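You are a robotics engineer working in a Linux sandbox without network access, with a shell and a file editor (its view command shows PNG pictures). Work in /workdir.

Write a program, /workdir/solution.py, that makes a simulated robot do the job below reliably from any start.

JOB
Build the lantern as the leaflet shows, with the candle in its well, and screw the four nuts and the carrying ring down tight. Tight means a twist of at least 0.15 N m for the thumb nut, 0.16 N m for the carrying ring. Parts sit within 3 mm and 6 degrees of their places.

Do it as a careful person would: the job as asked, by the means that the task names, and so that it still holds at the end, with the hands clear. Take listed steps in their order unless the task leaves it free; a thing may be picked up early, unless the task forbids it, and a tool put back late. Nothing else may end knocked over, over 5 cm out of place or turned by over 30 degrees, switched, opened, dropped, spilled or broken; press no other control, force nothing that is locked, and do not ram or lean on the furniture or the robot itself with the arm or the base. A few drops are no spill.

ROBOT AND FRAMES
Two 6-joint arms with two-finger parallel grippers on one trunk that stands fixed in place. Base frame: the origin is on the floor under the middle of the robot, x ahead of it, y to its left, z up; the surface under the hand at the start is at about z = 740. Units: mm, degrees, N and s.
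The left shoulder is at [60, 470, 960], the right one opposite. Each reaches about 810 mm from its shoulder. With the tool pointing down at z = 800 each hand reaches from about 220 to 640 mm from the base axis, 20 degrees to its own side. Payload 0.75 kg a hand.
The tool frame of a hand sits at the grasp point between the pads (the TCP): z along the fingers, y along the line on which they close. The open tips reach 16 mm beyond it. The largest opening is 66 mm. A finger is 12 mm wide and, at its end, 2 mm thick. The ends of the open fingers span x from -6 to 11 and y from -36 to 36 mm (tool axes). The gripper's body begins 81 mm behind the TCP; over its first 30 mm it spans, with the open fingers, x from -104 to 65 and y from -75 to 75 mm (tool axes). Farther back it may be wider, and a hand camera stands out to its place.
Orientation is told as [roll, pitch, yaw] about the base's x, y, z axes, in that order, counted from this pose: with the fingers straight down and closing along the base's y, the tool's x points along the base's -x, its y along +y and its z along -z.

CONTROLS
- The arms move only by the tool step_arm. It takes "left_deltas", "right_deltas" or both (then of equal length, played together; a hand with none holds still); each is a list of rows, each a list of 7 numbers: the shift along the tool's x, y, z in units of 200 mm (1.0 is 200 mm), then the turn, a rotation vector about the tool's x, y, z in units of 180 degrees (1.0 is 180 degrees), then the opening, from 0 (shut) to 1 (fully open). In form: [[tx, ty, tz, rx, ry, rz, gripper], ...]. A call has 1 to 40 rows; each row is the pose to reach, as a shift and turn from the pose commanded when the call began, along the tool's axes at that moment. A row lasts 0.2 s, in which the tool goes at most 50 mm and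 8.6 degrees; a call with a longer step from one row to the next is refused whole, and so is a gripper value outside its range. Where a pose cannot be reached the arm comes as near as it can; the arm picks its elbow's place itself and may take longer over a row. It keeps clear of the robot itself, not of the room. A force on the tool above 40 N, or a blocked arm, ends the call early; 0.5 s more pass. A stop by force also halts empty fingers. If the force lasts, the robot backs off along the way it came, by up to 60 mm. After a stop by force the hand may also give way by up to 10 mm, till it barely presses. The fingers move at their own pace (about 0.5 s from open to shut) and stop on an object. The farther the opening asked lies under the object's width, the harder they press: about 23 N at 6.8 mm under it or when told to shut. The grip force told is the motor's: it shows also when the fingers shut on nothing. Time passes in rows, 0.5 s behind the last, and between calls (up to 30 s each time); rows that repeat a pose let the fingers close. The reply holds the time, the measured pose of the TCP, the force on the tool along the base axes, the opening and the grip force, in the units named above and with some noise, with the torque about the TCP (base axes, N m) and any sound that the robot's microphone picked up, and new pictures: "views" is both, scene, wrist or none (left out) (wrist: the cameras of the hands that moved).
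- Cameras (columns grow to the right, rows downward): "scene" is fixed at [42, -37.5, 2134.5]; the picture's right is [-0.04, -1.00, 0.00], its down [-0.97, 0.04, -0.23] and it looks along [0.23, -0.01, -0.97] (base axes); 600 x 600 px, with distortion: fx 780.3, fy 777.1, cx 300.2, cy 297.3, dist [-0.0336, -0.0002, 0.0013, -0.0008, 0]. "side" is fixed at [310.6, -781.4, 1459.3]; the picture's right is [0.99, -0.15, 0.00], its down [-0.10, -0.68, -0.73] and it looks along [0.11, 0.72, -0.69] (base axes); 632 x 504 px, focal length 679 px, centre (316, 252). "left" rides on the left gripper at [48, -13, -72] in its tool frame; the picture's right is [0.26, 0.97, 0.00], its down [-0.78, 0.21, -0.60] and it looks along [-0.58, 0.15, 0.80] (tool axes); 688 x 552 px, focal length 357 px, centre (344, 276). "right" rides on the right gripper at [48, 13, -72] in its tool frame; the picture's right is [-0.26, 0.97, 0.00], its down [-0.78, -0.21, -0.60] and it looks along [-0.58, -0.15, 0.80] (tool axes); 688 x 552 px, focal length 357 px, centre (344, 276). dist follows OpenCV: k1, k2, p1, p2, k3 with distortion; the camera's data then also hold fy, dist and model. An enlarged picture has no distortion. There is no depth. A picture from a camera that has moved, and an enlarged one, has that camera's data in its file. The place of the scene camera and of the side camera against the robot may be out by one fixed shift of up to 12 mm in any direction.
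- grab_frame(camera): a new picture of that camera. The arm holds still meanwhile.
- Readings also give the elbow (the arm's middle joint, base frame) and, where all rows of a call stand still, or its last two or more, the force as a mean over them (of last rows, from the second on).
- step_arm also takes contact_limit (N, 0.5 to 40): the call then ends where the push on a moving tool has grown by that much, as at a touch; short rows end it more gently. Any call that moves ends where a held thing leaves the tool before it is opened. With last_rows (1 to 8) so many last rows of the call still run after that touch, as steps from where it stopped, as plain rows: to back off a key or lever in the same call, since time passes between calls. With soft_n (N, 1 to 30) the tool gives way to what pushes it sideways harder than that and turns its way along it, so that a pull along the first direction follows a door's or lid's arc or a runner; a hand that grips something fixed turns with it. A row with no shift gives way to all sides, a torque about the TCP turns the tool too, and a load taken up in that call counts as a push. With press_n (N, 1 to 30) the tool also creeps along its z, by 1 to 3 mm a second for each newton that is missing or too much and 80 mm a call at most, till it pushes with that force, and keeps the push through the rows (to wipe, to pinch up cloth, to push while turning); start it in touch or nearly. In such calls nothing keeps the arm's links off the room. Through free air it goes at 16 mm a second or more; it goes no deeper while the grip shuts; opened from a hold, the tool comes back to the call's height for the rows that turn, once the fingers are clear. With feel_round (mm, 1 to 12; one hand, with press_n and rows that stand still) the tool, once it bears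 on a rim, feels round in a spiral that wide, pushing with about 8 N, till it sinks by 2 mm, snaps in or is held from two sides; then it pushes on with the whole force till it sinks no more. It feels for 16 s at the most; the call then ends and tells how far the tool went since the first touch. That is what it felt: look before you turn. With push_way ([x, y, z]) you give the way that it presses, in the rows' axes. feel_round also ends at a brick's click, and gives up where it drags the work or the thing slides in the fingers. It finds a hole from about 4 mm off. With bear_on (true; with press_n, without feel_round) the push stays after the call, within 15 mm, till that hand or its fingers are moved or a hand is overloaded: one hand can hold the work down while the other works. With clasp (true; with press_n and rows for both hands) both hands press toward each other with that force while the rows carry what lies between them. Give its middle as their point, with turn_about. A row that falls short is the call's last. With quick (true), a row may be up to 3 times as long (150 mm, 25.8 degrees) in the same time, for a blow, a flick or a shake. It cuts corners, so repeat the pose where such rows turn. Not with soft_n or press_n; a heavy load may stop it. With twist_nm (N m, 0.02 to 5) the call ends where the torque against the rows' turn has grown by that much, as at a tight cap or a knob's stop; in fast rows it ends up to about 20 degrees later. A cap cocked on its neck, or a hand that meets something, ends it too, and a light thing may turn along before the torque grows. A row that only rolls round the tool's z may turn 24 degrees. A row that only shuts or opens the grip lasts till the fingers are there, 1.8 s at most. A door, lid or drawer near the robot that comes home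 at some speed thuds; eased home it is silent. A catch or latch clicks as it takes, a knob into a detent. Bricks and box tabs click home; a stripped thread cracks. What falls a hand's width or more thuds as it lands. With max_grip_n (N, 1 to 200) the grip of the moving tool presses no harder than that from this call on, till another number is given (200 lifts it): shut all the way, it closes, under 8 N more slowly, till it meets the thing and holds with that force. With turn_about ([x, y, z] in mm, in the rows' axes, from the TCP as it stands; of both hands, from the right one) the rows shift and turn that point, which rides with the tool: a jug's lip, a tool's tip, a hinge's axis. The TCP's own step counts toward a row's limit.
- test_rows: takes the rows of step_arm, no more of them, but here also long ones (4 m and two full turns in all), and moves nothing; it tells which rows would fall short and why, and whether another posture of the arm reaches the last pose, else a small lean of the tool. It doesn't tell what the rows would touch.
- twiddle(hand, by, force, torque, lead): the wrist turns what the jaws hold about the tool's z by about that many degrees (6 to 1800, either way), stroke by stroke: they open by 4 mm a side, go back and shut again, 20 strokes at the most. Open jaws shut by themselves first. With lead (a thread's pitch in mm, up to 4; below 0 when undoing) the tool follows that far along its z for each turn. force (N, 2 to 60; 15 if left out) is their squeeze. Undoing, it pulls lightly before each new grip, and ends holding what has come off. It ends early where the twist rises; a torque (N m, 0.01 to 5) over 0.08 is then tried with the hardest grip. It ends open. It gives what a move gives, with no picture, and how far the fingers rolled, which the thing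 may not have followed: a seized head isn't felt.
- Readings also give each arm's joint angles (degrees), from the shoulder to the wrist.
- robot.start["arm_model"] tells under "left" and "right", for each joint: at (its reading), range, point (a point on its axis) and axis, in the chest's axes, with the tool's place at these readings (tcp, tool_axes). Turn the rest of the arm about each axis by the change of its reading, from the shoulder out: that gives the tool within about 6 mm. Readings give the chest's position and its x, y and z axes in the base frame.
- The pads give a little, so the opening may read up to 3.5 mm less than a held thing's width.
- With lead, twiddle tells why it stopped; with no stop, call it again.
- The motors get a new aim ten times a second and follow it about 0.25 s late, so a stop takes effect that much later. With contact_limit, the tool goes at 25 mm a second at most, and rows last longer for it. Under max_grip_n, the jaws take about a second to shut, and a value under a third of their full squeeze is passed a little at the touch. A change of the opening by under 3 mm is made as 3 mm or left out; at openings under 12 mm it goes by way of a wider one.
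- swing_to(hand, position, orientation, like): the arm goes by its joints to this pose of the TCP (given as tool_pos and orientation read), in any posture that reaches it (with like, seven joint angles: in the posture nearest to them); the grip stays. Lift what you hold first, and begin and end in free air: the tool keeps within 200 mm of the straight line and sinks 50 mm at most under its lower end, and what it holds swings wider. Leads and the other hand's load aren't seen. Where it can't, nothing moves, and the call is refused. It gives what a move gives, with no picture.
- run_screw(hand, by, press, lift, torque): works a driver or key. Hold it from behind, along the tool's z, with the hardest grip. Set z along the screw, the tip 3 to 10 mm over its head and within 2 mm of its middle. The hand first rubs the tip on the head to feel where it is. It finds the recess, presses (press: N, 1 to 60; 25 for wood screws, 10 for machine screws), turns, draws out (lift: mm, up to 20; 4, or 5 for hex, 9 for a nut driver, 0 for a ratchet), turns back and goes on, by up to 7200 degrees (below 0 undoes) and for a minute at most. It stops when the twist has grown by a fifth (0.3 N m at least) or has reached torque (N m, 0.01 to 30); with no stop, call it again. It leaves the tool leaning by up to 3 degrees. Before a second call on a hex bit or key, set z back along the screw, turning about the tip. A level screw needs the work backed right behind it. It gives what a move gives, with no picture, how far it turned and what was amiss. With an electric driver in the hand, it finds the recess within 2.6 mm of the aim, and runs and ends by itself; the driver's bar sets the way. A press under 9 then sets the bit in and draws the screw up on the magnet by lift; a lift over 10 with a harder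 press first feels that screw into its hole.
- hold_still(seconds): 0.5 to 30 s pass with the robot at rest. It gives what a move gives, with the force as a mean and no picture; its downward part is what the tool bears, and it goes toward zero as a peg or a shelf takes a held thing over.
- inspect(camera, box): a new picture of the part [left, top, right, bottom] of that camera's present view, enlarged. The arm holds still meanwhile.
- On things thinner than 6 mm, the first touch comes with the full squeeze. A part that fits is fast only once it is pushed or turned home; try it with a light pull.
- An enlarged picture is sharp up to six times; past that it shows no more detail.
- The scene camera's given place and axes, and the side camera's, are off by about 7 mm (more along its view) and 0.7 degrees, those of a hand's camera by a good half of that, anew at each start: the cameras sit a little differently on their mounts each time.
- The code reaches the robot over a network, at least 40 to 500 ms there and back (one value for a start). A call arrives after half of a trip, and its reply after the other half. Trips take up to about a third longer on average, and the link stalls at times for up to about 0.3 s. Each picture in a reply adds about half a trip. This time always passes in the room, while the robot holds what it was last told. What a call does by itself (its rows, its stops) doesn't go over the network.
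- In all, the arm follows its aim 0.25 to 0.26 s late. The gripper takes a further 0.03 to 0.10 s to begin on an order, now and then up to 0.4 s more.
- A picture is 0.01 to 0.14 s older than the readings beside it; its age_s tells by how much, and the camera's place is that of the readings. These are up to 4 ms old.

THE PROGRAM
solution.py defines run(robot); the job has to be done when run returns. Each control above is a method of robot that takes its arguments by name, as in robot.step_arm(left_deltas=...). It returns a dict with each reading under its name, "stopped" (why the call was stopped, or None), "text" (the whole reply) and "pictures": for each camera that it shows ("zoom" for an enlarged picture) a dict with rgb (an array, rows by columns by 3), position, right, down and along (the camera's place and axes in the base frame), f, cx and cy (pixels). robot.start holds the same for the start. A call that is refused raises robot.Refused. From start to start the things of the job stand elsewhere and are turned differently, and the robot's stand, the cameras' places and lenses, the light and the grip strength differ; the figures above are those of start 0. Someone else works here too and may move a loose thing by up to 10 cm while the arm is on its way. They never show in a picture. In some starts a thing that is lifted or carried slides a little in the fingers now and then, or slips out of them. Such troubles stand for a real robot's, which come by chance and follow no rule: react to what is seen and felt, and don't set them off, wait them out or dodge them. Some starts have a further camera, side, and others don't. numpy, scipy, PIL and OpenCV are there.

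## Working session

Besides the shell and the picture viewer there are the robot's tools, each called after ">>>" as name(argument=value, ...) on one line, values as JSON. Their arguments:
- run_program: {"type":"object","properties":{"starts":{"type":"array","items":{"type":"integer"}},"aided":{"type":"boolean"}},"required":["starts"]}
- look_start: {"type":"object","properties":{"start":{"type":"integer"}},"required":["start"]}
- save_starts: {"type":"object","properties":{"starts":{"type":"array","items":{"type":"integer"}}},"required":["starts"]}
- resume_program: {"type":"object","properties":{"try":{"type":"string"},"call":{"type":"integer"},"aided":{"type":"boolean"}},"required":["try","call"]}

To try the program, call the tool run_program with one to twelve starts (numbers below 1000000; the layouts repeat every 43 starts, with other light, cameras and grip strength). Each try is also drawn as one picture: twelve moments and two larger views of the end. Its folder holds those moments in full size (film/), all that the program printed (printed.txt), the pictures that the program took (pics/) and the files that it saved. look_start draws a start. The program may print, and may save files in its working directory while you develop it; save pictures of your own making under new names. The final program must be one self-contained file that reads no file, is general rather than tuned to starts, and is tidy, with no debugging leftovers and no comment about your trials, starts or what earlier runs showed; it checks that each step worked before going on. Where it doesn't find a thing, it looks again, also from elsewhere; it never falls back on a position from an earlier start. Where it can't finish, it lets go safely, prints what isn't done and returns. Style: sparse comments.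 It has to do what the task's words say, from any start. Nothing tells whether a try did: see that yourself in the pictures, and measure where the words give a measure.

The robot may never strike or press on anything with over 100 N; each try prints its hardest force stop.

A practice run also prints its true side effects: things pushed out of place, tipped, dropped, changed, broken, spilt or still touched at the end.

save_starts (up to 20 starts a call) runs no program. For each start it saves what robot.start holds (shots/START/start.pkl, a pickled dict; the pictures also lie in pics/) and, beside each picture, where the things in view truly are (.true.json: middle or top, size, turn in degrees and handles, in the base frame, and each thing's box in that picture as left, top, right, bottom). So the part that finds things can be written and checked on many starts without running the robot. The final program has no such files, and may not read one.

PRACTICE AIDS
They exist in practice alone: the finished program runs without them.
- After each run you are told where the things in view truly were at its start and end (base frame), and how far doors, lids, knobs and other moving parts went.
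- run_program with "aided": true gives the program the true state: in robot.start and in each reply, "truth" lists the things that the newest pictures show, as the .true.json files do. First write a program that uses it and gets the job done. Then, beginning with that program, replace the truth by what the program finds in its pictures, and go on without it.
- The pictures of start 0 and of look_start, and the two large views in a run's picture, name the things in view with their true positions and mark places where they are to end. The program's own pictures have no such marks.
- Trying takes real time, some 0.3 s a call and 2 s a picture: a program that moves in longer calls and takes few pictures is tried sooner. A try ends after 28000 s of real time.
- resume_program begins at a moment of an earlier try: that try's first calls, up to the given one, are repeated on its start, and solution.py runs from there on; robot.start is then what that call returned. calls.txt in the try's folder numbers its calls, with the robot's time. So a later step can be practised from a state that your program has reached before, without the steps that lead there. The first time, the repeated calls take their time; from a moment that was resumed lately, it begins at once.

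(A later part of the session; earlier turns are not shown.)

```bash
cd /workdir; sed -n 1,300p dev/src/80_job.py
```

```text
# ---------------------------------------------------------------- the lantern

# A twist (N m) as high as the second shows at once that a screw is tight; a lower one has to be met several times.
TIGHT = (0.165, 0.24)


def centred(body, rest):
    return shifted(rest, -apply(rest, body.shape.middle) * (1, 1, 0))


class Job(Hands):
    def __init__(self, robot):
        super().__init__(robot)
        self.seats = self.world.seats
        self.surveyed, self.site, self.home = False, None, None

    def survey(self):
        parts = [body for kind in BIG + SMALL for body in self.world.parts[kind]]
        self.park(*self.arms)
        sights = [self.sight(name) for name in self.cameras]
        for sight in sights:
            self.discover(sight, parts[:4])
        self.search(parts[:4])
        any(sight.find_leaflet() for sight in sights)
        for sight in sights[1:]:
            for body in parts[:4]:
                sight.confirms(body, near=(12, 3))
        for sight in sights:
            self.discover(sight, parts)
        self.front = sights[0].table_front()
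        for post in self.world.parts["post"]:
            self.read_grooves(post, sights[0].close_up([post]), sights[0].camera, 1.5, ROUGH_NOISE)
        for arm in self.arms:
            self.calibrate(arm)
        self.search(parts)
        self.map_table()
        self.surveyed = True

    def site_costs(self, sites):
        """How awkward it is to screw at each of these poses of the base, and how near other things are."""
        world = self.world
        small = [body for kind in SMALL for body in world.parts[kind]]
        relief = Relief(world, [self.base] + small)
        foot = Solid(box((-72, -72, 0), (72, 72, 1))).skin(24) @ sites[:, :3, :3].transpose(0, 2, 1) + sites[:, None, :3, 3]
        costs = sum(weight * (relief.height(foot, margin).max(1) > TABLE + 1)
                    for margin, weight in ((10, 1000), (26, 3), (44, 1)))
        spare = foot[..., 0].min(1) - self.front
        costs = costs + np.maximum(20 - spare, 0) / 10 + 1000 * (spare < 0) * (norm(sites[:, :3, 3] - self.base.p) > 1)
        for body in small:
            inside = abs(np.einsum("nji,nj->ni", sites[:, :3, :3], body.middle - sites[:, :3, 3])[:, :2]).max(1)
            costs = costs + 1.5 * (inside < 100 + body.shape.solids[0].radius)
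        for point in [(50 * a, 50 * b, 185) for a, b in CORNERS] + [(0, 0, 255)]:
            at = sites[:, :3, :3] @ point + sites[:, :3, 3]
            costs = costs + np.min([arm.strain(upright(arm, at)) for arm in self.arms], 0)
        return costs

    def choose_site(self):
        """Where the lantern is best built."""
        here = self.base.T
        places = grid((240, here[1, 3] - 140), (480, here[1, 3] + 140), 10).reshape(-1, 3)
        sites = np.array([here] + [flat(*p, yaw) for p in places for yaw in range(0, 90, 15)])
        costs = self.site_costs(sites) + norm(sites[:, :3, 3] - here[:3, 3]) / 120 - 3.5 * (np.arange(len(sites)) == 0)
        picked = [k for k in np.argsort(costs)[:600:4] if costs[k] < 500]
        sites, costs = sites[picked], costs[picked]
        for kind in ("post", "pane", "roof"):
            targets = [T for site in sites for T in self.seat_targets(kind, site)]
            bodies = self.world.parts[kind]
            table = np.array([least_costs(self.arms, body, targets, self.seats[kind][0].entry + 12) for body in bodies])
            table = table.reshape(len(bodies), len(sites), len(bodies), -1).min(3).transpose(1, 0, 2)
            costs = costs + [0.7 * t[linear_sum_assignment(t)].sum() for t in table]
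        best, least = here, np.inf
        for k in np.argsort(costs)[:15]:
            if costs[k] < least:
                carry = plan_carry(self.arms, self.base, sites[k], self.cleared(sites[k]))[0] if picked[k] else 5
                if costs[k] + 0.3 * (carry - 5) < least:
                    best, least = sites[k], costs[k] + 0.3 * (carry - 5)
        return best

    def in_the_way(self, site):
        """The small parts that lie on the site, or too near it to be taken later."""
        found = []
        for body in (b for kind in SMALL for b in self.world.parts[kind]):
            gap = abs(apply(inv(site) @ body.T, body.shape.points)[:, :2]).max(1).min() - 72
            if gap < 25 or (gap < 90 and not self.can_take(body, body.T, site)):
                found.append(body)
        return found

    def cleared(self, site):
        small = [b for kind in SMALL for b in self.world.parts[kind]]
        return Relief(self.world, [self.base] + [b for b in small if abs(apply(inv(site), b.middle)[:2]).max() < 100])

    def seat_targets(self, kind, site=None, only=None):
        """The poses that a part of this kind may be brought to, with the lantern at site."""
        found = []
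        for seat in [only] if only else self.seats[kind]:
            local = seat.local if seat.parent is self.base else self.seats["roof"][0].local @ seat.local
            if seat.body is None:
                found += seat.targets(seat.T if site is None else site @ local)
        return found

    def can_take(self, body, T, site=None, seat=None):
        """The best move of a body from T to its seat: now, or once the lantern stands at site."""
        targets, rise = self.seat_targets(body.kind, site, seat), self.seats[body.kind][0].entry + 12
        before = Relief(self.world, [body] + [self.base] * (site is not None), site)
        after = before if site is None else Relief(self.world, self.world.bodies)
        return plan_move(self.arms, body, T, targets[::1 + len(targets) // 30], rise, before, after, True)

    def make_room(self):
        self.search([body for kind in BIG + SMALL for body in self.world.parts[kind]])
        self.site = self.choose_site()
        for body in self.in_the_way(self.site):
            self.ferry(body)
        if norm(self.site[:3, 3] - self.base.p) > 3:
            self.move_base()
        self.site, self.home = None, self.base.T

    def free_places(self, body, rest, relief):
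        """Where on the table there is room for a body in the pose rest, the handiest places first."""
        size = int(norm(apply(rest, body.shape.points)[:, :2]).max())
        places = self.places[relief.height(self.places, size + 18) < TABLE + 1]
        strain = np.min([arm.strain(upright(arm, places + 20 * Z)) for arm in self.arms], 0).clip(0, 9)
        hemmed = sum(relief.height(places, size + margin) > TABLE + 30 for margin in (36, 60, 90))
        picked = []
        for place in places[np.argsort(norm(places - body.p) / 150 + strain + hemmed)]:
            if len(picked) < 30 and all(norm(place - other) > 40 for other in picked):
                picked.append(place)
        return picked

    def stopovers(self, body):
        """Free slots, and then free places on the table: for each, the poses that the body may take there."""
        for slot in self.world.slots.get(body.kind, []):
            if slot.empty:
                yield slot, slot.targets()
        if body.kind != "pane":
            rests = [rest for rest, _ in ways_to_rest(body.kind)]
            if body.kind == "nut" and lean_of(body.T) > 150:
                rests = [rests[2] @ flat(0, 0, 0, roll) for roll in range(0, 360, 60)]
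            elif body.kind == "ring":
                rests = [rest for rest in rests if rest[2, :3] @ body.T[2, :3] > 0.5] or rests
            else:
                rests = rests[:1]
            rests = [centred(body, rest) for rest in rests]
            for place in self.free_places(body, rests[0], Relief(self.world, [body], self.site)):
                yield None, [flat(*place, yaw) @ rest for rest in rests for yaw in range(0, 360, 30)]

    def ferries(self, body, seat, margin):
        """Moves to stopovers, each with its slot and the cost of going on from there to the seat."""
        before, after, options = Relief(self.world, [body]), Relief(self.world, [body], self.site), []
        for slot, targets in self.stopovers(body):
            if lean_of(targets[0]) > 30:
                onward = [self.can_take(body, T, self.site, seat) for T in targets[:12]]
                targets = [T for k, T in enumerate(targets) if onward[k % 12]] or targets * (margin == 0)
            move = targets and plan_move(self.arms, body, body.T, targets, 30, before, after, margin=margin)
            onward = move and self.can_take(body, move.target, self.site, seat)
            if onward or (move and margin == 0):
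                options.append((move, slot, onward.cost if onward else 60))
            if len(options) >= 4:
                break
        return options

    def ferry(self, body, seat=None, limit=np.inf):
        """Sets a part down where it is easier than limit to bring it to its seat. Tells whether it did."""
        options = [option for option in self.ferries(body, seat, 4) if option[2] < limit]
        if limit < np.inf and (not options or body.ferried > 1):
            return False
        options = options or self.ferries(body, seat, 0)
        if not options:
            body.forget()
            raise Trouble(f"the {body.kind} cannot be brought to its place")
        move, slot, _ = min(options, key=lambda option: 0.5 * option[0].cost + option[2])
        self.reach_for(move, body)
        self.close_on(move, body)
        self.stow(move.arm, body, slot, move.target)
        body.ferried += 1
        return True

    def stow(self, arm, body, slot, target):
        if slot:
            self.insert(arm, body, slot, target)
        else:
            self.lift(arm, body)
            self.set_down(arm, body, target)

    def move_base(self):
        """Carries the base to the site with both hands."""
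        base, grasps = self.base, GRASPS["base"]
        _, way, holds = plan_carry(self.arms, base, self.site, Relief(self.world, [base]))
        if way is None:
            raise Trouble("the base cannot be carried")
        for arm, G in zip(self.arms, holds):
            arm.opening = grasps.opening
            self.approach(arm, base, shifted(base.T @ G, 45 * Z), alone=arm is self.arms[0])
        way[0], way[1] = base.T, shifted(base.T, (way[1][2, 3] - TABLE) * Z)
        goals = [base.T @ G for G in holds]
        play({arm: arm.line(T, 12) for arm, T in zip(self.arms, goals)})
        for arm, T in zip(self.arms, goals):
            arm.settle(T, PAD, 1.2, 3)
        for arm in self.arms:
            arm.shut(grasps.width)
            self.check_hold(arm, base)
        way = [between(A, B, t) for A, B in zip(way, way[1:]) for t in np.linspace(0, 1, 2 + int(norm(B[:3, 3] - A[:3, 3]) / 8))[1:]]
        stopped = play({arm: [arm.solve(T @ G) for T in way + way[-1:]] for arm, G in zip(self.arms, holds)}, free=False)
        base.rest(level(between(*(arm.T @ inv(G) for arm, G in zip(self.arms, holds)), 0.5), ways_to_rest("base")), 4, 2)
        for arm in self.arms:
            arm.play([arm.q], free=False)
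            arm.grip(grasps.opening)
        play({arm: arm.line(shifted(arm.T, 45 * Z), 12) for arm in self.arms})
        if not self.sees(self.arms[0], base) or stopped:
            raise Trouble("the base did not arrive")

    def choose(self, kind):
        """The next part of a kind, its seat and the way there, if there is one."""
        loose = [b for b in self.world.parts[kind] if b.seat is None]
        self.search(loose)
        loose.sort(key=lambda b: norm(b.p - shoulder(self.nearest_arm(b.p).hand)))
        seats = [seat for seat in self.seats[kind] if seat.body is None]
        rise = seats[0].entry + 12
        table = np.array([[least_costs(self.arms, body, seat.targets(), rise).min() for seat in seats] for body in loose])
        pairs = [(body, seat) for body in loose for seat in seats if norm((body.p - seat.T[:3, 3])[:2]) < 15]
        pairs += [(body, seats[k]) for body, k in zip(loose, linear_sum_assignment(table)[1])]
        for body, seat in pairs + [(body, seat) for body in loose for seat in seats]:
            relief = Relief(self.world, [body])
            move = plan_move(self.arms, body, body.T, seat.targets(), rise, relief, relief, True)
            if move:
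                return body, seat, move
            if kind == "post" and seat.guides(body) and abs(seat.miss(body)[2]) < 8:
                return body, seat, None
        return loose[0], None, None

    def install(self, kind):
        body, seat, move = self.choose(kind)
        if seat is None:
            return self.ferry(body)
        if move is None:
            arm, at = self.best_arm(body.p + 120 * Z), body.p + 170 * Z
            self.approach(arm, body, upright(arm, at))
            if not seat.takes(body):
                return self.make_way(body)
        elif move.cost > 13 and not seat.guides(body) and self.ferry(body, seat, move.cost - 5):
            return
        else:
            self.reach_for(move, body)
            if not seat.takes(body):
                self.close_on(move, body)
                self.insert(move.arm, body, seat, move.target)
        body.attach(seat.parent)
        self.world.assume(body, seat.nearest(body), (0.5, 0.5, 20 if seat.thread else 0.05, 0.2, 0.2, 2))
        body.seat = seat
        if kind == "pane":
            self.review_posts(self.eyes(move.arm, body)[0], body)

    def review_posts(self, arm, pane):
        """Notes the posts beside a pane that the hand's last picture shows lifted onto the rims of their sockets."""
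        for seat in self.seats["post"]:
            post = seat.body
            beside = post and norm(post.p - pane.p) < 60
            if beside and self.world.prefer(arm.view, arm.camera, post, [shifted(seat.local, 5 * Z)], 5):
                post.seat = None
                post.loosen((0.5, 0.5, 3, 0.5, 0.5, 5))

    def make_way(self, post):
        """Takes out one of the panes that hem a post in."""
        panes = [pane for pane in self.world.parts["pane"] if pane.seat and norm(pane.p - post.p) < 60]
        if not panes:
            raise Trouble("the post cannot be grasped")
        panes[-1].seat = None
        self.ferry(panes[-1])

    def insert(self, arm, body, seat, target):
        """Brings a held body into a seat or slot, lets go and checks that it stays."""
        guided = seat.guides(body)
        if not guided:
            self.lift(arm, body)
            self.travel(arm, shifted(target, (seat.T[2, 3] + seat.entry + 12 - target[2, 3]) * Z) @ inv(body.local))
            self.check_hold(arm, body)
        if body.kind in ("pane", "ring"):
            self.stand_by(arm, apply(seat.T, (seat.entry + 10) * Z), seat.T[:3, 1] if body.kind == "pane" else None)
        if not self.watch(arm, body, seat, 2) and not guided:
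            self.peek(arm, body, seat)
        if not guided:
            self.check_room(arm, body, seat)
            self.enter(arm, body, seat)
        if not seat.thread:
            self.lower(arm, body, seat, release(Relief(self.world), body, self.over(body, seat, 0), not guided)[1])
        self.let_go(arm, body, arm.width + 10)
        body.attach(seat.parent)
        if not seat.thread:
            body.local = shifted(body.local, -seat.miss(body)[2] * Z)
        body.loosen((0.7, 0.7, 1.5, 0.7, 0.7, 1))
        seat.holder.nudge(1, 0.7)
        self.confirm(arm, body)
        if not seat.takes(body):
            raise Trouble(f"the {body.kind} does not sit in its place")

    def watch(self, arm, body, seat, slack=1):
        """Measures a held body against what it goes into. Tells whether that showed."""
        self.check_hold(arm, body)
        seat.holder.nudge(1.0, 0.7)
```

```bash
cd /workdir; sed -n 300,540p dev/src/80_job.py; cat dev/hj.py
```

```text
        seat.holder.nudge(1.0, 0.7)
        body.slacken(slack)
        first, *others = self.eyes(arm, body)
        seen = self.look(first, seat.parent, body)
        if body not in seen:
            raise Trouble(f"the {body.kind} was not seen in the hand")
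        seen += [b for eye in others for b in self.look(eye, seat.parent, body, wary=False)]
        return seat.holder in seen or seat.parent in seen

    def check_room(self, arm, body, seat):
        """A body that has slipped in the fingers may leave the hand no way to bring it home."""
        T = self.over(body, seat, seat.entry * seat.thread)
        slipped = norm(untwist(body.local @ body.pinch)) > 8
        if slipped and (Relief(self.world).room(apply(T, hand_points(arm.gap)), 0) < -4 or np.isinf(arm.strain(T))):
            raise Trouble(f"the {body.kind} has slipped in the fingers")

    def peek(self, arm, body, seat):
        """Steps back to see past a held body."""
        here, holder = arm.T, seat.holder
        back = -unit(arm.camera.T[:3, 2] * (1, 1, 0))
        for far in (90, 150):
            self.travel(arm, arm.pose_at(raised(arm, shifted(here, far * back), here[2, 3] + 5)))
            holder.nudge(far / 30, far / 50)
            if holder in self.look(arm):
                return self.travel(arm, self.over(body, seat, seat.entry + 12))
        raise Trouble(f"the {holder.kind} was not seen")

    @staticmethod
    def over(body, seat, height):
        """The tool's pose with the held body so high above its seat."""
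        return shifted(seat.nearest(body), height * Z) @ inv(body.local)

    def enter(self, arm, body, seat):
        """Sways a held body on the rod, grooves or well until it sinks in."""
        twist_by, ease = 2.0 * (body.kind in ("pane", "roof")), 0
        for attempt in range(14):
            foot = body.local[:3, 3]
            arm.settle(self.over(body, seat, seat.entry + 5), foot, 1.3, 3)
            T = self.over(body, seat, seat.entry + ease)
            arm.sway(T, foot, (0.5, 3.5), (2, min(5 + attempt, 9)), (0, twist_by), lead_in=arm.line(T, 2))
            ease += np.clip((arm.force[2] - 4.5) / 3, -1, 1.5)
            for _ in range(3):
                bearing = arm.force[2] > 4.5
                self.watch(arm, body, seat)
                if seat.guides(body) and seat.sunk(body) > seat.bite:
                    return
                if bearing or seat.sunk(body) > seat.bite:
                    break
                T = self.over(body, seat, seat.entry - seat.sunk(body) - 2)
                arm.sway(T, foot, (1, 3), (1.5, 3), (0, twist_by / 2), 6, arm.line(T, 2))
            for _ in range(3):
                if seat.miss(body)[2] < seat.entry + 7:
                    arm.move(shifted(arm.T, (seat.entry + 14 - seat.miss(body)[2]) * Z), step=6)
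            body.square(arm.tool)
            self.watch(arm, body, seat)
        raise Trouble(f"the {body.kind} did not go in")

    def lower(self, arm, body, seat, short):
        """Slides a held body down its guide and works it home, or to so many mm short of that."""
        for attempt in range(14 if body.kind == "post" else 7):
            height, middle = seat.miss(body)[2] - short, apply(body.local, body.shape.middle)
            T = self.over(body, seat, max(height - 3, 0) if body.kind == "post" else short)
            if height > 16:
                arm.move(self.over(body, seat, short + 8), step=12, free=False, contact_limit=14)
            elif body.kind != "post" or height < 3.3:
                arm.sway(self.over(body, seat, short), middle, (1, 3), (0, 1.5), rows=4, lead_in=arm.line(T, 3))
            elif attempt % 2 or attempt == 0:
                arm.sway(self.over(body, seat, 5), middle, (0, 2.5), (1, 3), (2.5, 1), 18, arm.line(T, 3))
            else:
                arm.grip(arm.width + 4)
                arm.sway(arm.T, middle, (0, 0), (5, 5))
                arm.move(T)
                arm.grip(0)
                body.loosen((0.5, 0.5, 3, 1, 1, 1))
            self.watch(arm, body, seat)
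            if seat.miss(body)[2] < 1.5 + 1.2 * short:
                return
            if norm(seat.miss(body)[:2]) > 8:
                break
        raise Trouble(f"the {body.kind} did not go home")

    @staticmethod
    def stroke_start(arm, seat, height=0.0, ahead=1.0):
        """The tool's pose with the wrist wound back over a nut or the ring, whose axis lies ahead of the tool's."""
        body, way = seat.body, SIDE[arm.hand]
        at = apply(seat.T, (0, 0, max(seat.miss(body)[2], 0) + height + (4.5 if body.kind == "ring" else 6.5)))
        q = arm.solve(upright(arm, at) @ arm.wrist.local @ arm.tool.local)
        q[5] = -158 * way
        if body.kind == "ring":
            askew = wrap(yaw_of(arm.pose_at(q) @ pose(R=TOOL_DOWN)) - yaw_of(body.T) - 68, 180) + 68
            q[5] += way * np.clip(askew, 0, 136)
        return arm.pose_at(q) @ pose(-ahead * X)

    def screw(self, seat):
        """Turns a nut or the ring down stroke by stroke, and then tightens it slowly."""
        body, ring = seat.body, seat.kind == "ring"
        arm = self.best_arm(body.p + 20 * Z)
        width, opening, span, clear, hop = (24, 50, 180, 55, 4) if ring else (20.5, 31, 316, 26, 14)
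        arm.opening, snug, firm = opening, False, 0.0
        self.approach(arm, body, self.stroke_start(arm, seat, clear))
        arm.move(self.stroke_start(arm, seat, hop), step=12)
        for stroke in range(26):
            arm.settle(self.stroke_start(arm, seat, hop), PAD, 3, 2)
            arm.settle(self.stroke_start(arm, seat, ahead=3 if snug else 1), PAD, 1.2, 4)
            arm.shut(width)
            self.check_hold(arm, body)
            start, twisted = arm.q[5], 0.0
            if snug:
                # pressing keeps the lantern from spinning under the ring, but costs the pads some of their hold
                arm.bear(-8 * ring * Z)
                twisted = self.tighten(arm)
                snug = twisted > 0.1
            else:
                # the strokes walk the lantern about, so they lean toward its site
                astray = (apply(self.home @ inv(self.base.T), body.p) - body.p) * (stroke > 0)
                arm.bear(unit(astray) * min(norm(astray) / 3, 3) - 5 * Z)
                snug = bool(arm.roll(span, 12, twist_nm=0.15))
            firm += np.interp(twisted, TIGHT, (0, 1))
            rolled = abs(arm.q[5] - start)
            by = rolled / 3 if twisted > 0.1 else rolled
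            body.local = body.local @ flat(0, 0, -by / 360, -by)
            body.loosen((0.2, 0.2, 0.5, 0.3, 0.3, 4 + 6 * snug))
            arm.bear(0 * Z)
            arm.grip(opening)
            arm.move(shifted(arm.T, hop * Z), step=7)
            if firm < 1:
                arm.roll(-rolled, 23.5)
            self.base.nudge(1.5, 1 + 3 * snug)
            if body not in self.look(arm, self.base, body):
                self.world.rewind(arm.view, arm.camera, body)
                self.confirm(arm, body)
            if firm >= 1:
                seat.tight = seat.holds(body)
                break
        arm.rise(clear + 20)
        if not seat.tight:
            raise Trouble(f"the {body.kind} did not come tight")

    @staticmethod
    def tighten(arm):
        """Turns on in small steps until the twist is ample or the pads slip. Returns the most twist held."""
        most = 0.0
        for _ in range(20):
            arm.roll(3, 1.5)
            if arm.torque > 0.16:
                most = max(most, arm.twist_felt())
            if most > TIGHT[1] or not arm.gripping:
                break
        return most

    def put_back(self, arm, body):
        """Sets a held body down wherever that is easiest."""
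        relief = Relief(self.world)
        options = [(slot, T) for slot, targets in self.stopovers(body) for T in targets]
        tools = np.array([T for _, T in options]).reshape(-1, 4, 4) @ inv(body.local)
        costs = arm.strain(tools) + arm.strain(shifted(tools, 40 * Z)) + norm(tools[:, :3, 3] - arm.tool.p) / 200
        for k in np.argsort(costs)[:np.isfinite(costs).sum()]:
            if np.isfinite(relief.crowding(tools[k], arm.width + 14)):
                return self.stow(arm, body, *options[k])
        raise Trouble(f"there is no place to set the {body.kind} down")

    def free_hands(self):
        """Leaves a held part on its guide or at a free place, and raises the hands."""
        for arm in self.arms:
            body = arm.held
            seats = self.seats[body.kind] + self.world.slots.get(body.kind, []) if body else []
            seat = next((seat for seat in seats if seat.guides(body)), None)
            if body and not arm.gripping:
                body.forget()
            elif seat:
                self.let_go(arm, body, arm.width + 10)
                body.attach(seat.parent)
                body.loosen((1, 1, 8, 2, 2, 2))
                self.confirm(arm, body)
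            elif body:
                self.put_back(arm, body)
            if arm.opening == 0:
                arm.play([arm.q], free=False)
                arm.grip(min(arm.gap + 12, MAX_GAP))
                arm.rise(50)

    def recover(self):
        self.free_hands()
        self.park(*self.arms)
        if self.base.found:
            self.base.nudge(3, 2)
            sight = self.sight("scene")
            if not sight.confirms(self.base, 0.5):
                sight.track(self.base)

    def unfinished(self):
        return [seat for seats in self.seats.values() for seat in seats if not seat.done]

    def advance(self):
        kind = self.unfinished()[0].kind
        started = [seat for seat in self.unfinished() if seat.body is not None]
        if not self.surveyed:
            self.survey()
        elif self.home is None:
            self.make_room()
        elif started:
            self.screw(started[0])
        else:
            self.install(kind)

    def build(self):
        step, setbacks = self.advance, 0
        for _ in range(100):
            if setbacks > 15 or not self.unfinished():
                break
            try:
                step()
                step = self.advance
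            except (Trouble, self.robot.Refused) as trouble:
                print(trouble)
                setbacks += 1
                step = self.advance if isinstance(trouble, Moved) else self.recover
        self.withdraw()

    def withdraw(self):
        for _ in range(3):
            try:
                self.free_hands()
                self.park(*self.arms)
                break
            except (Trouble, self.robot.Refused) as trouble:
                print(trouble)
        left = [f"a {seat.kind} is not {'tight' if seat.body else 'in its place'}" for seat in self.unfinished()]
        print("Not done: " + "; ".join(left) if left else "The lantern is built.")


def run(robot):
    Job(robot).build()
# dev harness for the Job: logging, overlays, checkpoints
from h import *
import functools,os,traceback,glob
class D: robot=None; job=None; fits=[]; truth=None; n0=0; save=True; depth=0; plans=False; left=99
def L(*a): D.robot.note('  '*D.depth+' '.join(str(x) for x in a))
_m=World.measure
def measure(s,view,camera,bodies,*a,**k):
    f=_m(s,view,camera,bodies,*a,**k); f.body=bodies[0]; f.n=len(bodies); D.fits.append(f); return f
World.measure=measure
def fs(f): return f"{f.body.kind}{'+' if f.n>1 else ''}:{f.share:.2f}/{f.count}{'' if f.good else '!'}{f'(s{f.surprise:.0f})' if f.surprise>14 else ''}"
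def jpg(view,fits,name):
    overlay(view,fits,name+'.jpg')
def true_of(b):
    c=[t for k,T,t in true_poses(D.robot.truth or []) if k==b.kind]
    if not c: return ''
    t=min(c,key=lambda t:norm(np.array(t['centre'])-b.middle)); return f"true {t['centre']} z{t['foot_top_z'][0]} y{t['yaw']:.0f} t{t['tilt']}"
_look=Hands.look
def look_(s,arm,*w,**k):
    D.fits=[]; r=_look(s,arm,*w,**k); jpg(arm.view,D.fits,f'v{D.robot.n:04d}')
    o=f"LOOK {arm.hand[0]} v{D.robot.n} {' '.join(fs(f) for f in D.fits if (f.count>12 and not(f.good and f.body.kind in('rack','board'))) or f.body in w)}"
    for b in w[-1:]:
        seats=[x for x in s.seats.get(b.kind,[]) if x.parent.found]
        x=min(seats,key=lambda x:norm(x.T[:2,3]-b.p[:2])) if seats else None
        o+=f" | miss {np.round(x.miss(b),1).tolist()}" if x and norm(x.T[:2,3]-b.p[:2])<25 else f" | at {np.round(b.middle,1).tolist()} y{yaw_of(b.T):.0f}"
        o+=' '+true_of(b)
    if len(w)>1 and w[0].kind=='base': o+=' B'+true_of(w[0])[5:].replace('z740.0 ','')
    L(o); return r
Hands.look=look_
_disc=Sight.discover
def disc(s,body,*a,**k):
    D.fits=[]; r=_disc(s,body,*a,**k); L('DISCOVER',body.kind,r,np.round(body.middle).tolist(),*map(fs,D.fits)); return r
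Sight.discover=disc
def traced(cls,name):
    f=getattr(cls,name)
    @functools.wraps(f)
    def g(s,*a,**k):
        L('>',name,*[x if isinstance(x,str) else getattr(x,'kind',None) or getattr(x,'hand',None) or '' for x in a]); D.depth+=1
        try: return f(s,*a,**k)
        except Trouble as e:
            if not getattr(e,'told',0): e.told=1; L('TROUBLE',e); print(f'#{D.robot.n} t{D.robot.t:.0f} trouble in {name}: {e}'); D.left-=1
            if D.left<=0: raise KeyboardInterrupt
            raise
        finally: D.depth-=1
    setattr(cls,name,g)
for n in 'survey calibrate install peek make_room make_way enter lower screw ferry stand_by move_base recover put_back set_down free_hands search'.split():
    for c in(Hands,Job):
        if n in c.__dict__: traced(c,n)
_pm=sol.plan_move
def pm(arms,body,T,*a,**k):
    t=time.time(); m=_pm(arms,body,T,*a,**k)
    if D.robot and m and D.plans: L(f'PLAN {body.kind} {m.arm.hand} cost {m.cost:.1f} tilt {180-lean_of(T@m.taken):.0f}/{180-lean_of(m.target@m.held):.0f} spot {np.round(apply(m.held,PAD)).tolist()} to {np.round(m.target[:3,3]).tolist()} {time.time()-t:.1f}s')
    return m
sol.plan_move=pm
_fetch=Hands.reach_for
def fetch_(s,m,body):
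    L(f'PLAN {body.kind} {m.arm.hand} cost {m.cost:.1f} tilt {180-lean_of(body.T@m.taken):.0f}/{180-lean_of(m.target@m.held):.0f} camz {(m.target@m.held)[2,0]:.2f} w{m.width} spot {np.round(apply(m.held,PAD)).tolist()} to {np.round(m.target[:3,3]).tolist()}'); return _fetch(s,m,body)
Hands.reach_for=fetch_
_tg=Job.tighten
def tg(arm):
    r=_tg(arm); L(f'TIGHTEN {r:.3f}'); D.tq.append(round(float(r),2)); return r
Job.tighten=staticmethod(tg); D.tq=[]
_rg=Hands.read_grooves
def rg(s,*a):
    l=a[0].local; _rg(s,*a)
    if a[0].local is not l and s.surveyed: L('GROOVES changed')
Hands.read_grooves=rg
_adv=Job.advance
def adv(s):
    tag=s.unfinished()[0].kind if s.home is not None else 'prep'; _adv(s); checkpoint(s,tag)
    if D.stop and D.stop(s): raise KeyboardInterrupt
Job.advance=adv; D.stop=None
class Rec(Logged):
    truth=None; t=0
    def __getattr__(s,name):
        f=Logged.__getattr__(s,name)
        def call(**k):
            r=f(**k); s.truth=r.get('truth',s.truth); s.t=r.get('time_s',s.t); return r
        return call
def bind(job,robot):
    job.robot=robot
    for a in job.arms: a.robot=robot
def checkpoint(job,tag):
    r=job.robot; bind(job,None); v=[a.view for a in job.arms]
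    for a in job.arms: a.view=None
    pickle.dump(job,open(f'ck{r.n}.pkl','wb')); bind(job,r)
    for a,x in zip(job.arms,v): a.view=x
    L(f'CHECKPOINT {r.n} t{r.t} {tag}')
def upgrade(job):
    for k,g in job.world.parts.items():
        for b in g:
            b.shape=SHAPES[k]
            if not hasattr(b,'pinch'): b.pinch=None
            if not hasattr(b,'ferried'): b.ferried=0
    for d in(job.world.seats,job.world.slots):
        for g in d.values():
            for s in g: s.leeway=6.0 if s.kind=='pane' else 2.9
    if not hasattr(job,'home'): job.home=job.base.T if job.sited else None
    if not hasattr(job,'area'): job.area=AREA
    return job
def begin(robot,ck=None):
    D.robot=robot=Rec(robot)
    if ck:
        job=pickle.load(open(f'/workdir/runs/{ck[0]}/ck{ck[1]}.pkl','rb')); bind(job,robot); robot.n=ck[1]
        upgrade(job)
    else: job=Job(robot)
    D.job=job; return job
def cal(job):
    for a in job.arms: L('CAL',a.hand,a.joints.offsets,'wrist',untwist(a.wrist.local),'cam',untwist(inv(a.mount)@a.camera.local))
def scene_overlay(job,name='scene.jpg',cam='scene'):
    s=job.sight(cam); im=s.view.rgb[...,::-1].copy()
    for b in job.world.bodies: draw(im,s.view,s.camera,b)
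    cv2.imwrite(name,im)

def finish(job,stop=None):
    D.stop=stop
    import builtins; sol.print=lambda *a,**k:(None if getattr(a[0],'told',0) else builtins.print(*a))
    try: job.build(); print('DONE' if not job.unfinished() else 'NOT DONE '+job.unfinished()[0].kind,f't{D.robot.t:.0f}',D.tq)
    except KeyboardInterrupt: print('stopped')
    except Exception as e: L(traceback.format_exc()); print(repr(e))
    cal(job); L('CPU',time.process_time())
def resync(job,robot,n):
    job.robot.n=n
    for a in job.arms: a.read(robot.start); a.aim=a.q.copy(); a.opening=min(a.gap,66)
```

```bash
cd /workdir; cat /tmp/ed.py; echo ----; cat /tmp/nf.py; echo ----; cat /tmp/fl.py; echo ----; cat dev/dry.py; echo ----; cat dev/dryall.sh; echo ---; cat dev/ld.py; nproc; free -g
```

```text
def sub(f,a,b):
    p=f'/workdir/dev/src/{f}.py'; s=open(p).read(); assert s.count(a)==1,(f,a,s.count(a)); open(p,'w').write(s.replace(a,b))
def cut(f,a,b,new):
    p=f'/workdir/dev/src/{f}.py'; s=open(p).read(); i=s.index(a); j=s.index(b,i) if b else len(s); open(p,'w').write(s[:i]+new+s[j:])
----
import sys; sys.path.insert(0,'/workdir/dev')
from ld import *
def shape(rb=7.0,zb=2.6,zr=3.0,rr=10.2):
    s = Shape()
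    s.circle(13 * Z, 10.1, 24)
    s.circle(zr * Z, rr, 24, face=-Z)
    s.circle(13 * Z, 3.4, 16, outer=False)
    s.circle(0 * Z, rb, 16, face=-Z)
    s.circle(0 * Z, 3.35, 16, face=-Z, outer=False)
    s.cylinder((0, 0), 10.3, 5, 11, 3)
    s.cylinder((0, 0), rb, 0.8, 2, 2)
    s.solid(prism(10.1, zr, 13)); s.solid(prism(rb-.1, 0, zr))
    return s.done()
w=World()
def fit(v,u,sh,R,dist):
    ray=unit([*((np.array(u)-v.c)/v.f),1]); best=None
    T=pose(ray*dist,v.told[:3,:3].T@R)@pose((0,0,-6.5))
    cov=np.diag([2,2,8,4,4,.1])**2
    A=adjoint(pose((0,0,6.5))); cov=A@cov@A.T
    e=w.edges(v,[(sh,np.eye(4))],[]); f=match(v,T,e,cov,cov); return f
ims=[]
cases=(('032_start38',1224,(341,185),122),('032_start38',1231,(324,219),100),('032_start38',1235,(324,219),100),('032_start14',1196,(329,213),125),('032_start14',1204,(344,232),105),('032_start38',697,(316,176),120))
for par in ((7,2.6,3,10.2),(7,2.6,3.6,10.2),(7.2,2.6,4,10.2),(6.8,2.6,3.6,10.2)):
  sh=shape(*par); o=[]
  for run,n,u,d in cases:
    v=load(run,n); fs_=[fit(v,u,sh,R,d) for R in(np.eye(3),rot(180*X))]
    o.append(' '.join(f'{f.hits}/{f.count}' for f in fs_))
    if par[2]==3.6 and par[0]==7:
        for f in fs_:
            im=crop(v,u,40,4,.6)
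            for p,h in zip(f.uv,f.hit): cv2.circle(im,tuple(int(x) for x in (p-u+40.5)*4),2,(0,255,0) if h else (0,0,255),-1)
            ims.append(im)
  print(par,' | '.join(o))
cv2.imwrite('view/a.png',np.vstack([np.hstack(ims[0::2]),np.hstack(ims[1::2])])[::1,::1])
----
import sys; sys.path.insert(0,'/workdir/dev')
from ld import *
job=ck('032_start38',1213)
b=[n for n in job.world.parts['nut'] if n.seat is None][0]
print(b.T,lean_of(b.T))
before=Relief(job.world,[b])
G=LYING_GRASPS['nut'][0]
for a in job.arms:
    picks=b.T@G.taken; s=a.strain(picks); ok=np.isfinite(s)&(lean_of(picks)>120)
    print(a.hand,ok.sum(),[(round(180-lean_of(p)),round(float(p[2,0]),1),before.crowding(p,G.opening)) for p in picks[ok]][:40])
k=0
for slot,targets in job.stopovers(b):
    onward=[job.can_take(b,T) for T in targets[:12]]
    m=plan_move(job.arms,b,b.T,targets,30,before,before)
    print(targets[0][:3,3],[o and round(o.cost) for o in onward],m and m.cost); k+=1
    if k>3: break
----
# kinematic dry run of the planning on the saved layouts
import sys; sys.path.insert(0,'/workdir/dev')
from h import *
class Fake:
    def __init__(s,st): s.start=st
def setup(n):
    st,tp=saved(n); job=Job(Fake(st)); w=job.world; r=np.random.default_rng(n)
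    for k in('base','rack','board','roof','candle','cowl'):
        w.one(k).rest([T for kk,T,_ in tp if kk==k][0])
    for p,yaw in zip(w.parts['post'],(90,0,0,-90)): pass
    for p in w.parts['post']:
        T=min([T for k,T,_ in tp if k=='post'],key=lambda T:norm(T[:3,3]-p.p)); p.local=inv(w.one('board').T)@T
    dx,dy=w.one('rack').p[:2]-(455,150); job.front=195+dx
    w.one('leaflet').rest(flat(640+dx,dy+50,TABLE))
    nuts=[T for k,T,_ in tp if k=='nut']
    def free():
        while 1:
            p=np.array([r.uniform(225,340)+dx,r.uniform(-380,300)+dy,TABLE])
            if Relief(w).height(p,34)<TABLE+1: return p
    for b,T in zip(w.parts['nut'],nuts): b.rest(T)
    for b in w.parts['nut'][len(nuts):]: b.rest(flat(*free()))
    w.one('ring').rest(flat(*free(),r.uniform(0,360))@ways_to_rest('ring')[0][0])
    for a in job.arms: a.arrive(forward(a.hand,PARKED),PARKED)
    job.map_table()
    return job
def d(move,T): return f"{move.arm.hand[0]}{move.cost:.0f}/{180-lean_of(T@move.taken):.0f}"
def dry(n):
    job=setup(n); o=[f'{n}:']; t=time.time()
    job.search=lambda *a,**k:None
    job.reach_for=lambda move,body:o.append(f'f-{body.kind}')
    job.close_on=job.lift=lambda *a:None
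    job.set_down=lambda arm,body,T: body.rest(T)
    job.insert=lambda arm,body,slot,T: body.put(inv(slot.parent.T)@T,slot.parent,np.ones(6))
    def mb():
        c,way,holds=plan_carry(job.arms,job.base,job.site,Relief(job.world,[job.base]))
        o.append(f'B{job.site[0,3]:.0f},{job.site[1,3]:.0f},{yaw_of(job.site):.0f} c{c:.0f}'); job.base.rest(way[-1])
    job.move_base=mb
    try:
        job.make_room()
        for kind,seats in job.seats.items():
            k=0
            while any(s.body is None for s in seats):
                k+=1; assert k<9
                body,seat,move=job.choose(kind)
                if move is None: job.ferry(body); continue
                if move.cost>13 and job.ferry(body,seat,move.cost-5): continue
                if move.cost>(17 if kind=='ring' else 7): o.append(kind+':'+d(move,body.T))
                if kind=='pane': o.append(f'z{apply(move.held,PAD)[2]:.0f}+{release(Relief(job.world,[body]),body,move.target@move.held,True)[1]}')
                if 0:
                    arm=move.arm; other=[a for a in job.arms if a is not arm][0]
                    q=arm.solve(shifted(move.target,(seat.T[2,3]+seat.entry+12-move.target[2,3])*Z)@move.held); arm.arrive(forward(arm.hand,q),q)
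                    got=[]; other.play=lambda path:got.append(path[-1]); t1=time.time()
                    job.stand_by(arm,apply(seat.T,(seat.entry+10)*Z),seat.T[:3,1] if kind=='pane' else None)
                    if got:
                        C=other.pose_at(got[0])@other.camera.local; v=apply(seat.T,(seat.entry+10)*Z)-C[:3,3]
                        o.append(f'w{norm(v):.0f}/{abs(unit(v)@seat.T[:3,1]):.1f}')
                    else: o.append('NOWIT-'+kind)
                    arm.arrive(forward(arm.hand,PARKED),PARKED)
                body.put(inv(seat.parent.T)@move.target,seat.parent,np.ones(6)); body.seat=seat
    except Exception as e: o.append(f'FAIL {e!r}')
    print(' '.join(o),f'{time.time()-t:.0f}s',flush=True)
if __name__=='__main__':
    for n in map(int,sys.argv[1:]): dry(n)
----
export OMP_NUM_THREADS=1; cd /workdir; (python3 dev/dry.py $(seq 0 21) > /tmp/d1.txt 2>&1 &  python3 dev/dry.py $(seq 22 42) > /tmp/d2.txt 2>&1; wait); cat /tmp/d1.txt /tmp/d2.txt
---
import sys,re; sys.path.insert(0,'/workdir/dev')
from hj import *
from PIL import Image
def load(run,n):
    calls=[int(l.split()[0]) for l in open(f'/workdir/runs/{run}/calls.txt') if 'grab_frame' in l or 'inspect' in l]
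    pics=sorted((int(os.path.basename(p).split('_')[0]),p) for p in glob.glob(f'/workdir/runs/{run}/pics/*.png')); pics=[p for p in pics if p[0]]
    n=min(c for c in calls if c>=n); p=pics[calls.index(n)-len(calls)][1]
    d=json.load(open(p[:-3]+'json')); d['rgb']=np.array(Image.open(p).convert('RGB')); return View(d)
def ck(run,n):
    job=pickle.load(open(f'/workdir/runs/{run}/ck{n}.pkl','rb'))
    return upgrade(job)
def crop(v,u,w,s=4,g=.55):
    im=v.rgb[max(u[1]-w,0):max(u[1]-w,0)+2*w,u[0]-w:u[0]+w,::-1]; im=(255*(im/255.)**g).astype(np.uint8); return cv2.resize(im,None,fx=s,fy=s,interpolation=cv2.INTER_CUBIC)
2
               total        used        free      shared  buff/cache   available
Mem:               3           0           3           0           0           3
Swap:              0           0           0
```

```bash
cd /workdir; cat dev/h.py; cat dev/lg; ls runs | tail -30; du -sh runs; df -h . | tail -1
```

```text
# dev harness
import os
for k in('OMP_NUM_THREADS','OPENBLAS_NUM_THREADS','MKL_NUM_THREADS'): os.environ[k]='1'
import sys,pickle,json,time; sys.path.insert(0,'/workdir/dev')
from sol import *
import sol
cv2.setNumThreads(1)
np.set_printoptions(precision=2,suppress=True,linewidth=170)
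KIND={'lantern base':'base','grooved corner post':'post','lantern pane':'pane','flameless pillar candle':'candle','lantern roof':'roof','copper cowl':'cowl','thumb nut':'nut'}
def true_poses(truth):
    out=[]
    for t in truth:
        k=KIND.get(t['name'])
        if k: out.append((k,flat(*t['centre'][:2],t['foot_top_z'][0],t['yaw']),t))
    return out
def saved(s):
    st=pickle.load(open(f'/workdir/shots/{s}/start.pkl','rb')); truth={}
    for c in st['pictures']:
        for t in json.load(open(f'/workdir/shots/{s}/pics/000_{c}.true.json'))['things']: truth[t['name'],tuple(t['centre'])]=t
    tp=true_poses(truth.values()); c=np.mean([T[:3,3] for k,T,_ in tp if k=='pane'],0)
    return st,tp+[('rack',flat(c[0],c[1],740),0),('board',flat(c[0]+40,c[1]-365,740),0)]
def draw(im,view,cam,b,col=(0,255,0)):
    P=b.shape.outline(apply(inv(b.T),cam.p))[0]; P=apply(inv(cam.T)@b.T,P)
    for u in view.pixels(P[P[:,2]>10]):
        if abs(u).max()<3000: cv2.circle(im,(int(u[0]*8),int(u[1]*8)),5,col,-1,cv2.LINE_AA,3)
def down(p,yaw=0,tilt=0,toward=0):
    return pose(p,rot(tilt*np.cross(-Z,heading(toward)))@rot((0,0,yaw))@TOOL_DOWN)
def aim_camera(arm,target,dist,toward,slope,v=-0.35):
    """tool pose whose camera sees target at picture height v, from the given direction"""
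    ray=heading(toward)*np.cos(np.radians(slope))-Z*np.sin(np.radians(slope))
    best=None
    for roll in range(0,360,15):
        a=arm.camera.local[:3,:3]@unit([0,v,1]); k=np.cross(a,ray); R=rot(ray*roll)@rot(unit(k)*np.degrees(np.arccos(a@ray)))
        T=pose(target-ray*dist-R@arm.camera.local[:3,3],R); q=arm.solve(T)
        if (q<LOWEST).any() or (q>HIGHEST).any(): continue
        c=T[2,2]*100+abs(q[5])*.1
        if best is None or c<best[0]: best=c,T
N=[0]
def overlay(view,fits,name=None,scale=1):
    im=view.rgb[...,::-1].copy(); im=(255*(im/255.)**.75).astype(np.uint8)
    if scale!=1: im=cv2.resize(im,None,fx=scale,fy=scale,interpolation=cv2.INTER_CUBIC)
    for f in fits:
        for (u,v),h in zip(f.uv,f.hit): cv2.circle(im,(int(((u+.5)*scale-.5)*8),int(((v+.5)*scale-.5)*8)),6,((0,255,0) if f.good else (255,200,0)) if h else (0,0,255),-1,cv2.LINE_AA,3)
    cv2.imwrite(name or f'o{N[0]:03d}.png',im); N[0]+=1
def keep(world,arm,v,tag):
    pickle.dump(dict(rgb=v.rgb,f=v.f,c=v.c,cam=arm.camera.T,tool=arm.T,gap=arm.gap,hand=arm.hand,tag=tag,bodies=[(b.kind,b.T) for b in world.bodies]),open(f'k{N[0]:03d}.pkl','wb')); cv2.imwrite(f'k{N[0]:03d}.png',v.rgb[...,::-1]); N[0]+=1
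USUAL=('time_s','left_','right_','chest','left joints','right joints')
class Logged:
    h='right'
    def __init__(s,robot):
        s.r=robot; s.start=robot.start; s.Refused=robot.Refused; s.f=open('log.txt','w'); s.n=0; s.t0=time.time()
    def note(s,*a): print(*a,file=s.f,flush=True)
    def __getattr__(s,name):
        def call(**k):
            s.n+=1
            h=s.h='left' if 'left_deltas' in k or k.get('hand')=='left' else 'right' if 'right_deltas' in k else s.h
            rows=k.get(h+'_deltas'); o={a:b for a,b in k.items() if 'deltas' not in a}
            head=f"#{s.n} [{time.time()-s.t0:.0f}] {name.replace('step_arm',h[0].upper())} {o or ''}"
            if rows: head+=f" {len(rows)}r {np.round(np.array(rows[-1])*[200,200,200,180,180,180,66],1).tolist()}"
            try: r=getattr(s.r,name)(**k)
            except Exception as e: s.note(head,'REFUSED',e); raise
            if h+'_tool_pos' in r:
                head+=f" -> t{r['time_s']} {r[h+'_tool_pos']} {r[h+'_orientation']} F{r.get(h+'_mean force',r[h+'_contact_force'])} M{r[h+'_moment']} gap {r[h+'_finger_gap']} g{r[h+'_grip_force']}"
                ex=[l for l in r['text'].split('\n') if not l.startswith(USUAL)]
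                if ex: head+='\n      ! '+' | '.join(ex)
            if name not in('grab_frame','inspect'): s.note(head)
            return r
        return call
def spy(robot,p,w=40,cam='side',name=None):
    c=robot.start['pictures'][cam]; v=View(c); u=v.pixels(apply(inv(v.told),p)); u=np.clip(u,w+1,(v.w-w-1,v.h-w-1))
    r=robot.inspect(camera=cam,box=[int(u[0]-w),int(u[1]-w),int(u[0]+w),int(u[1]+w)])
    cv2.imwrite(name or f'o{N[0]:03d}.png',(255*(r['pictures']['zoom']['rgb'][...,::-1]/255.)**.75).astype(np.uint8)); N[0]+=1
    return r
def go(a,T,z=1030):
    up=lambda T:a.solve(pose([*T[:2,3],max(T[2,3],z)],T[:3,:3]))
    path=a.curve([up(a.T),up(T),a.solve(T)]); return a.play(path+path[-1:])
def err(a,b,target): return untwist(inv(target)@b.T)
def rows(l,g): return [[*map(float,np.array(x,float)/(200,200,200,180,180,180)),g/66] for x in l]
def spy0(robot,p,w=40,cam='side',st=0):
    c=pickle.load(open(f'/workdir/shots/{st}/start.pkl','rb'))['pictures'][cam]; v=View(c); u=v.pixels(apply(inv(v.told),p)); u=np.clip(u,w+1,(v.w-w-1,v.h-w-1))
    r=robot.inspect(camera=cam,box=[int(u[0]-w),int(u[1]-w),int(u[0]+w),int(u[1]+w)])
    cv2.imwrite(f'o{N[0]:03d}.png',(255*(r['pictures']['zoom']['rgb'][...,::-1]/255.)**.75).astype(np.uint8)); N[0]+=1
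    return r
#!/bin/bash
# lg RUN [from] [to] [-s]: log without step lines (or with, -s), between call numbers
awk -v a=${2:-0} -v b=${3:-99999} -v s=$4 '/^#[0-9]/{n=substr($1,2)+0; if(s&&n>=a&&n<=b){$2="";print}; next} n>=a&&n<=b{ sub(/^ +/,""); print (s?"":n" ") $0}' /workdir/runs/$1/log.txt | sed -E 's/, /,/g; s/\.0([],])/\1/g' | cut -c1-${W:-200}
026_start3
026_start32
026_start8
027_start0
027_start10
027_start19
027_start28
027_start29
027_start32
027_start5
027_start6
028_start32
029_start19
030_start19
031_start11
031_start13
031_start17
031_start22
031_start23
031_start38
031_start41
031_start7
032_start12
032_start14
032_start28
032_start30
032_start36
032_start38
032_start40
032_start7
5.8G	runs
/dev/vda        252G  7.6G   74G  10% /
```

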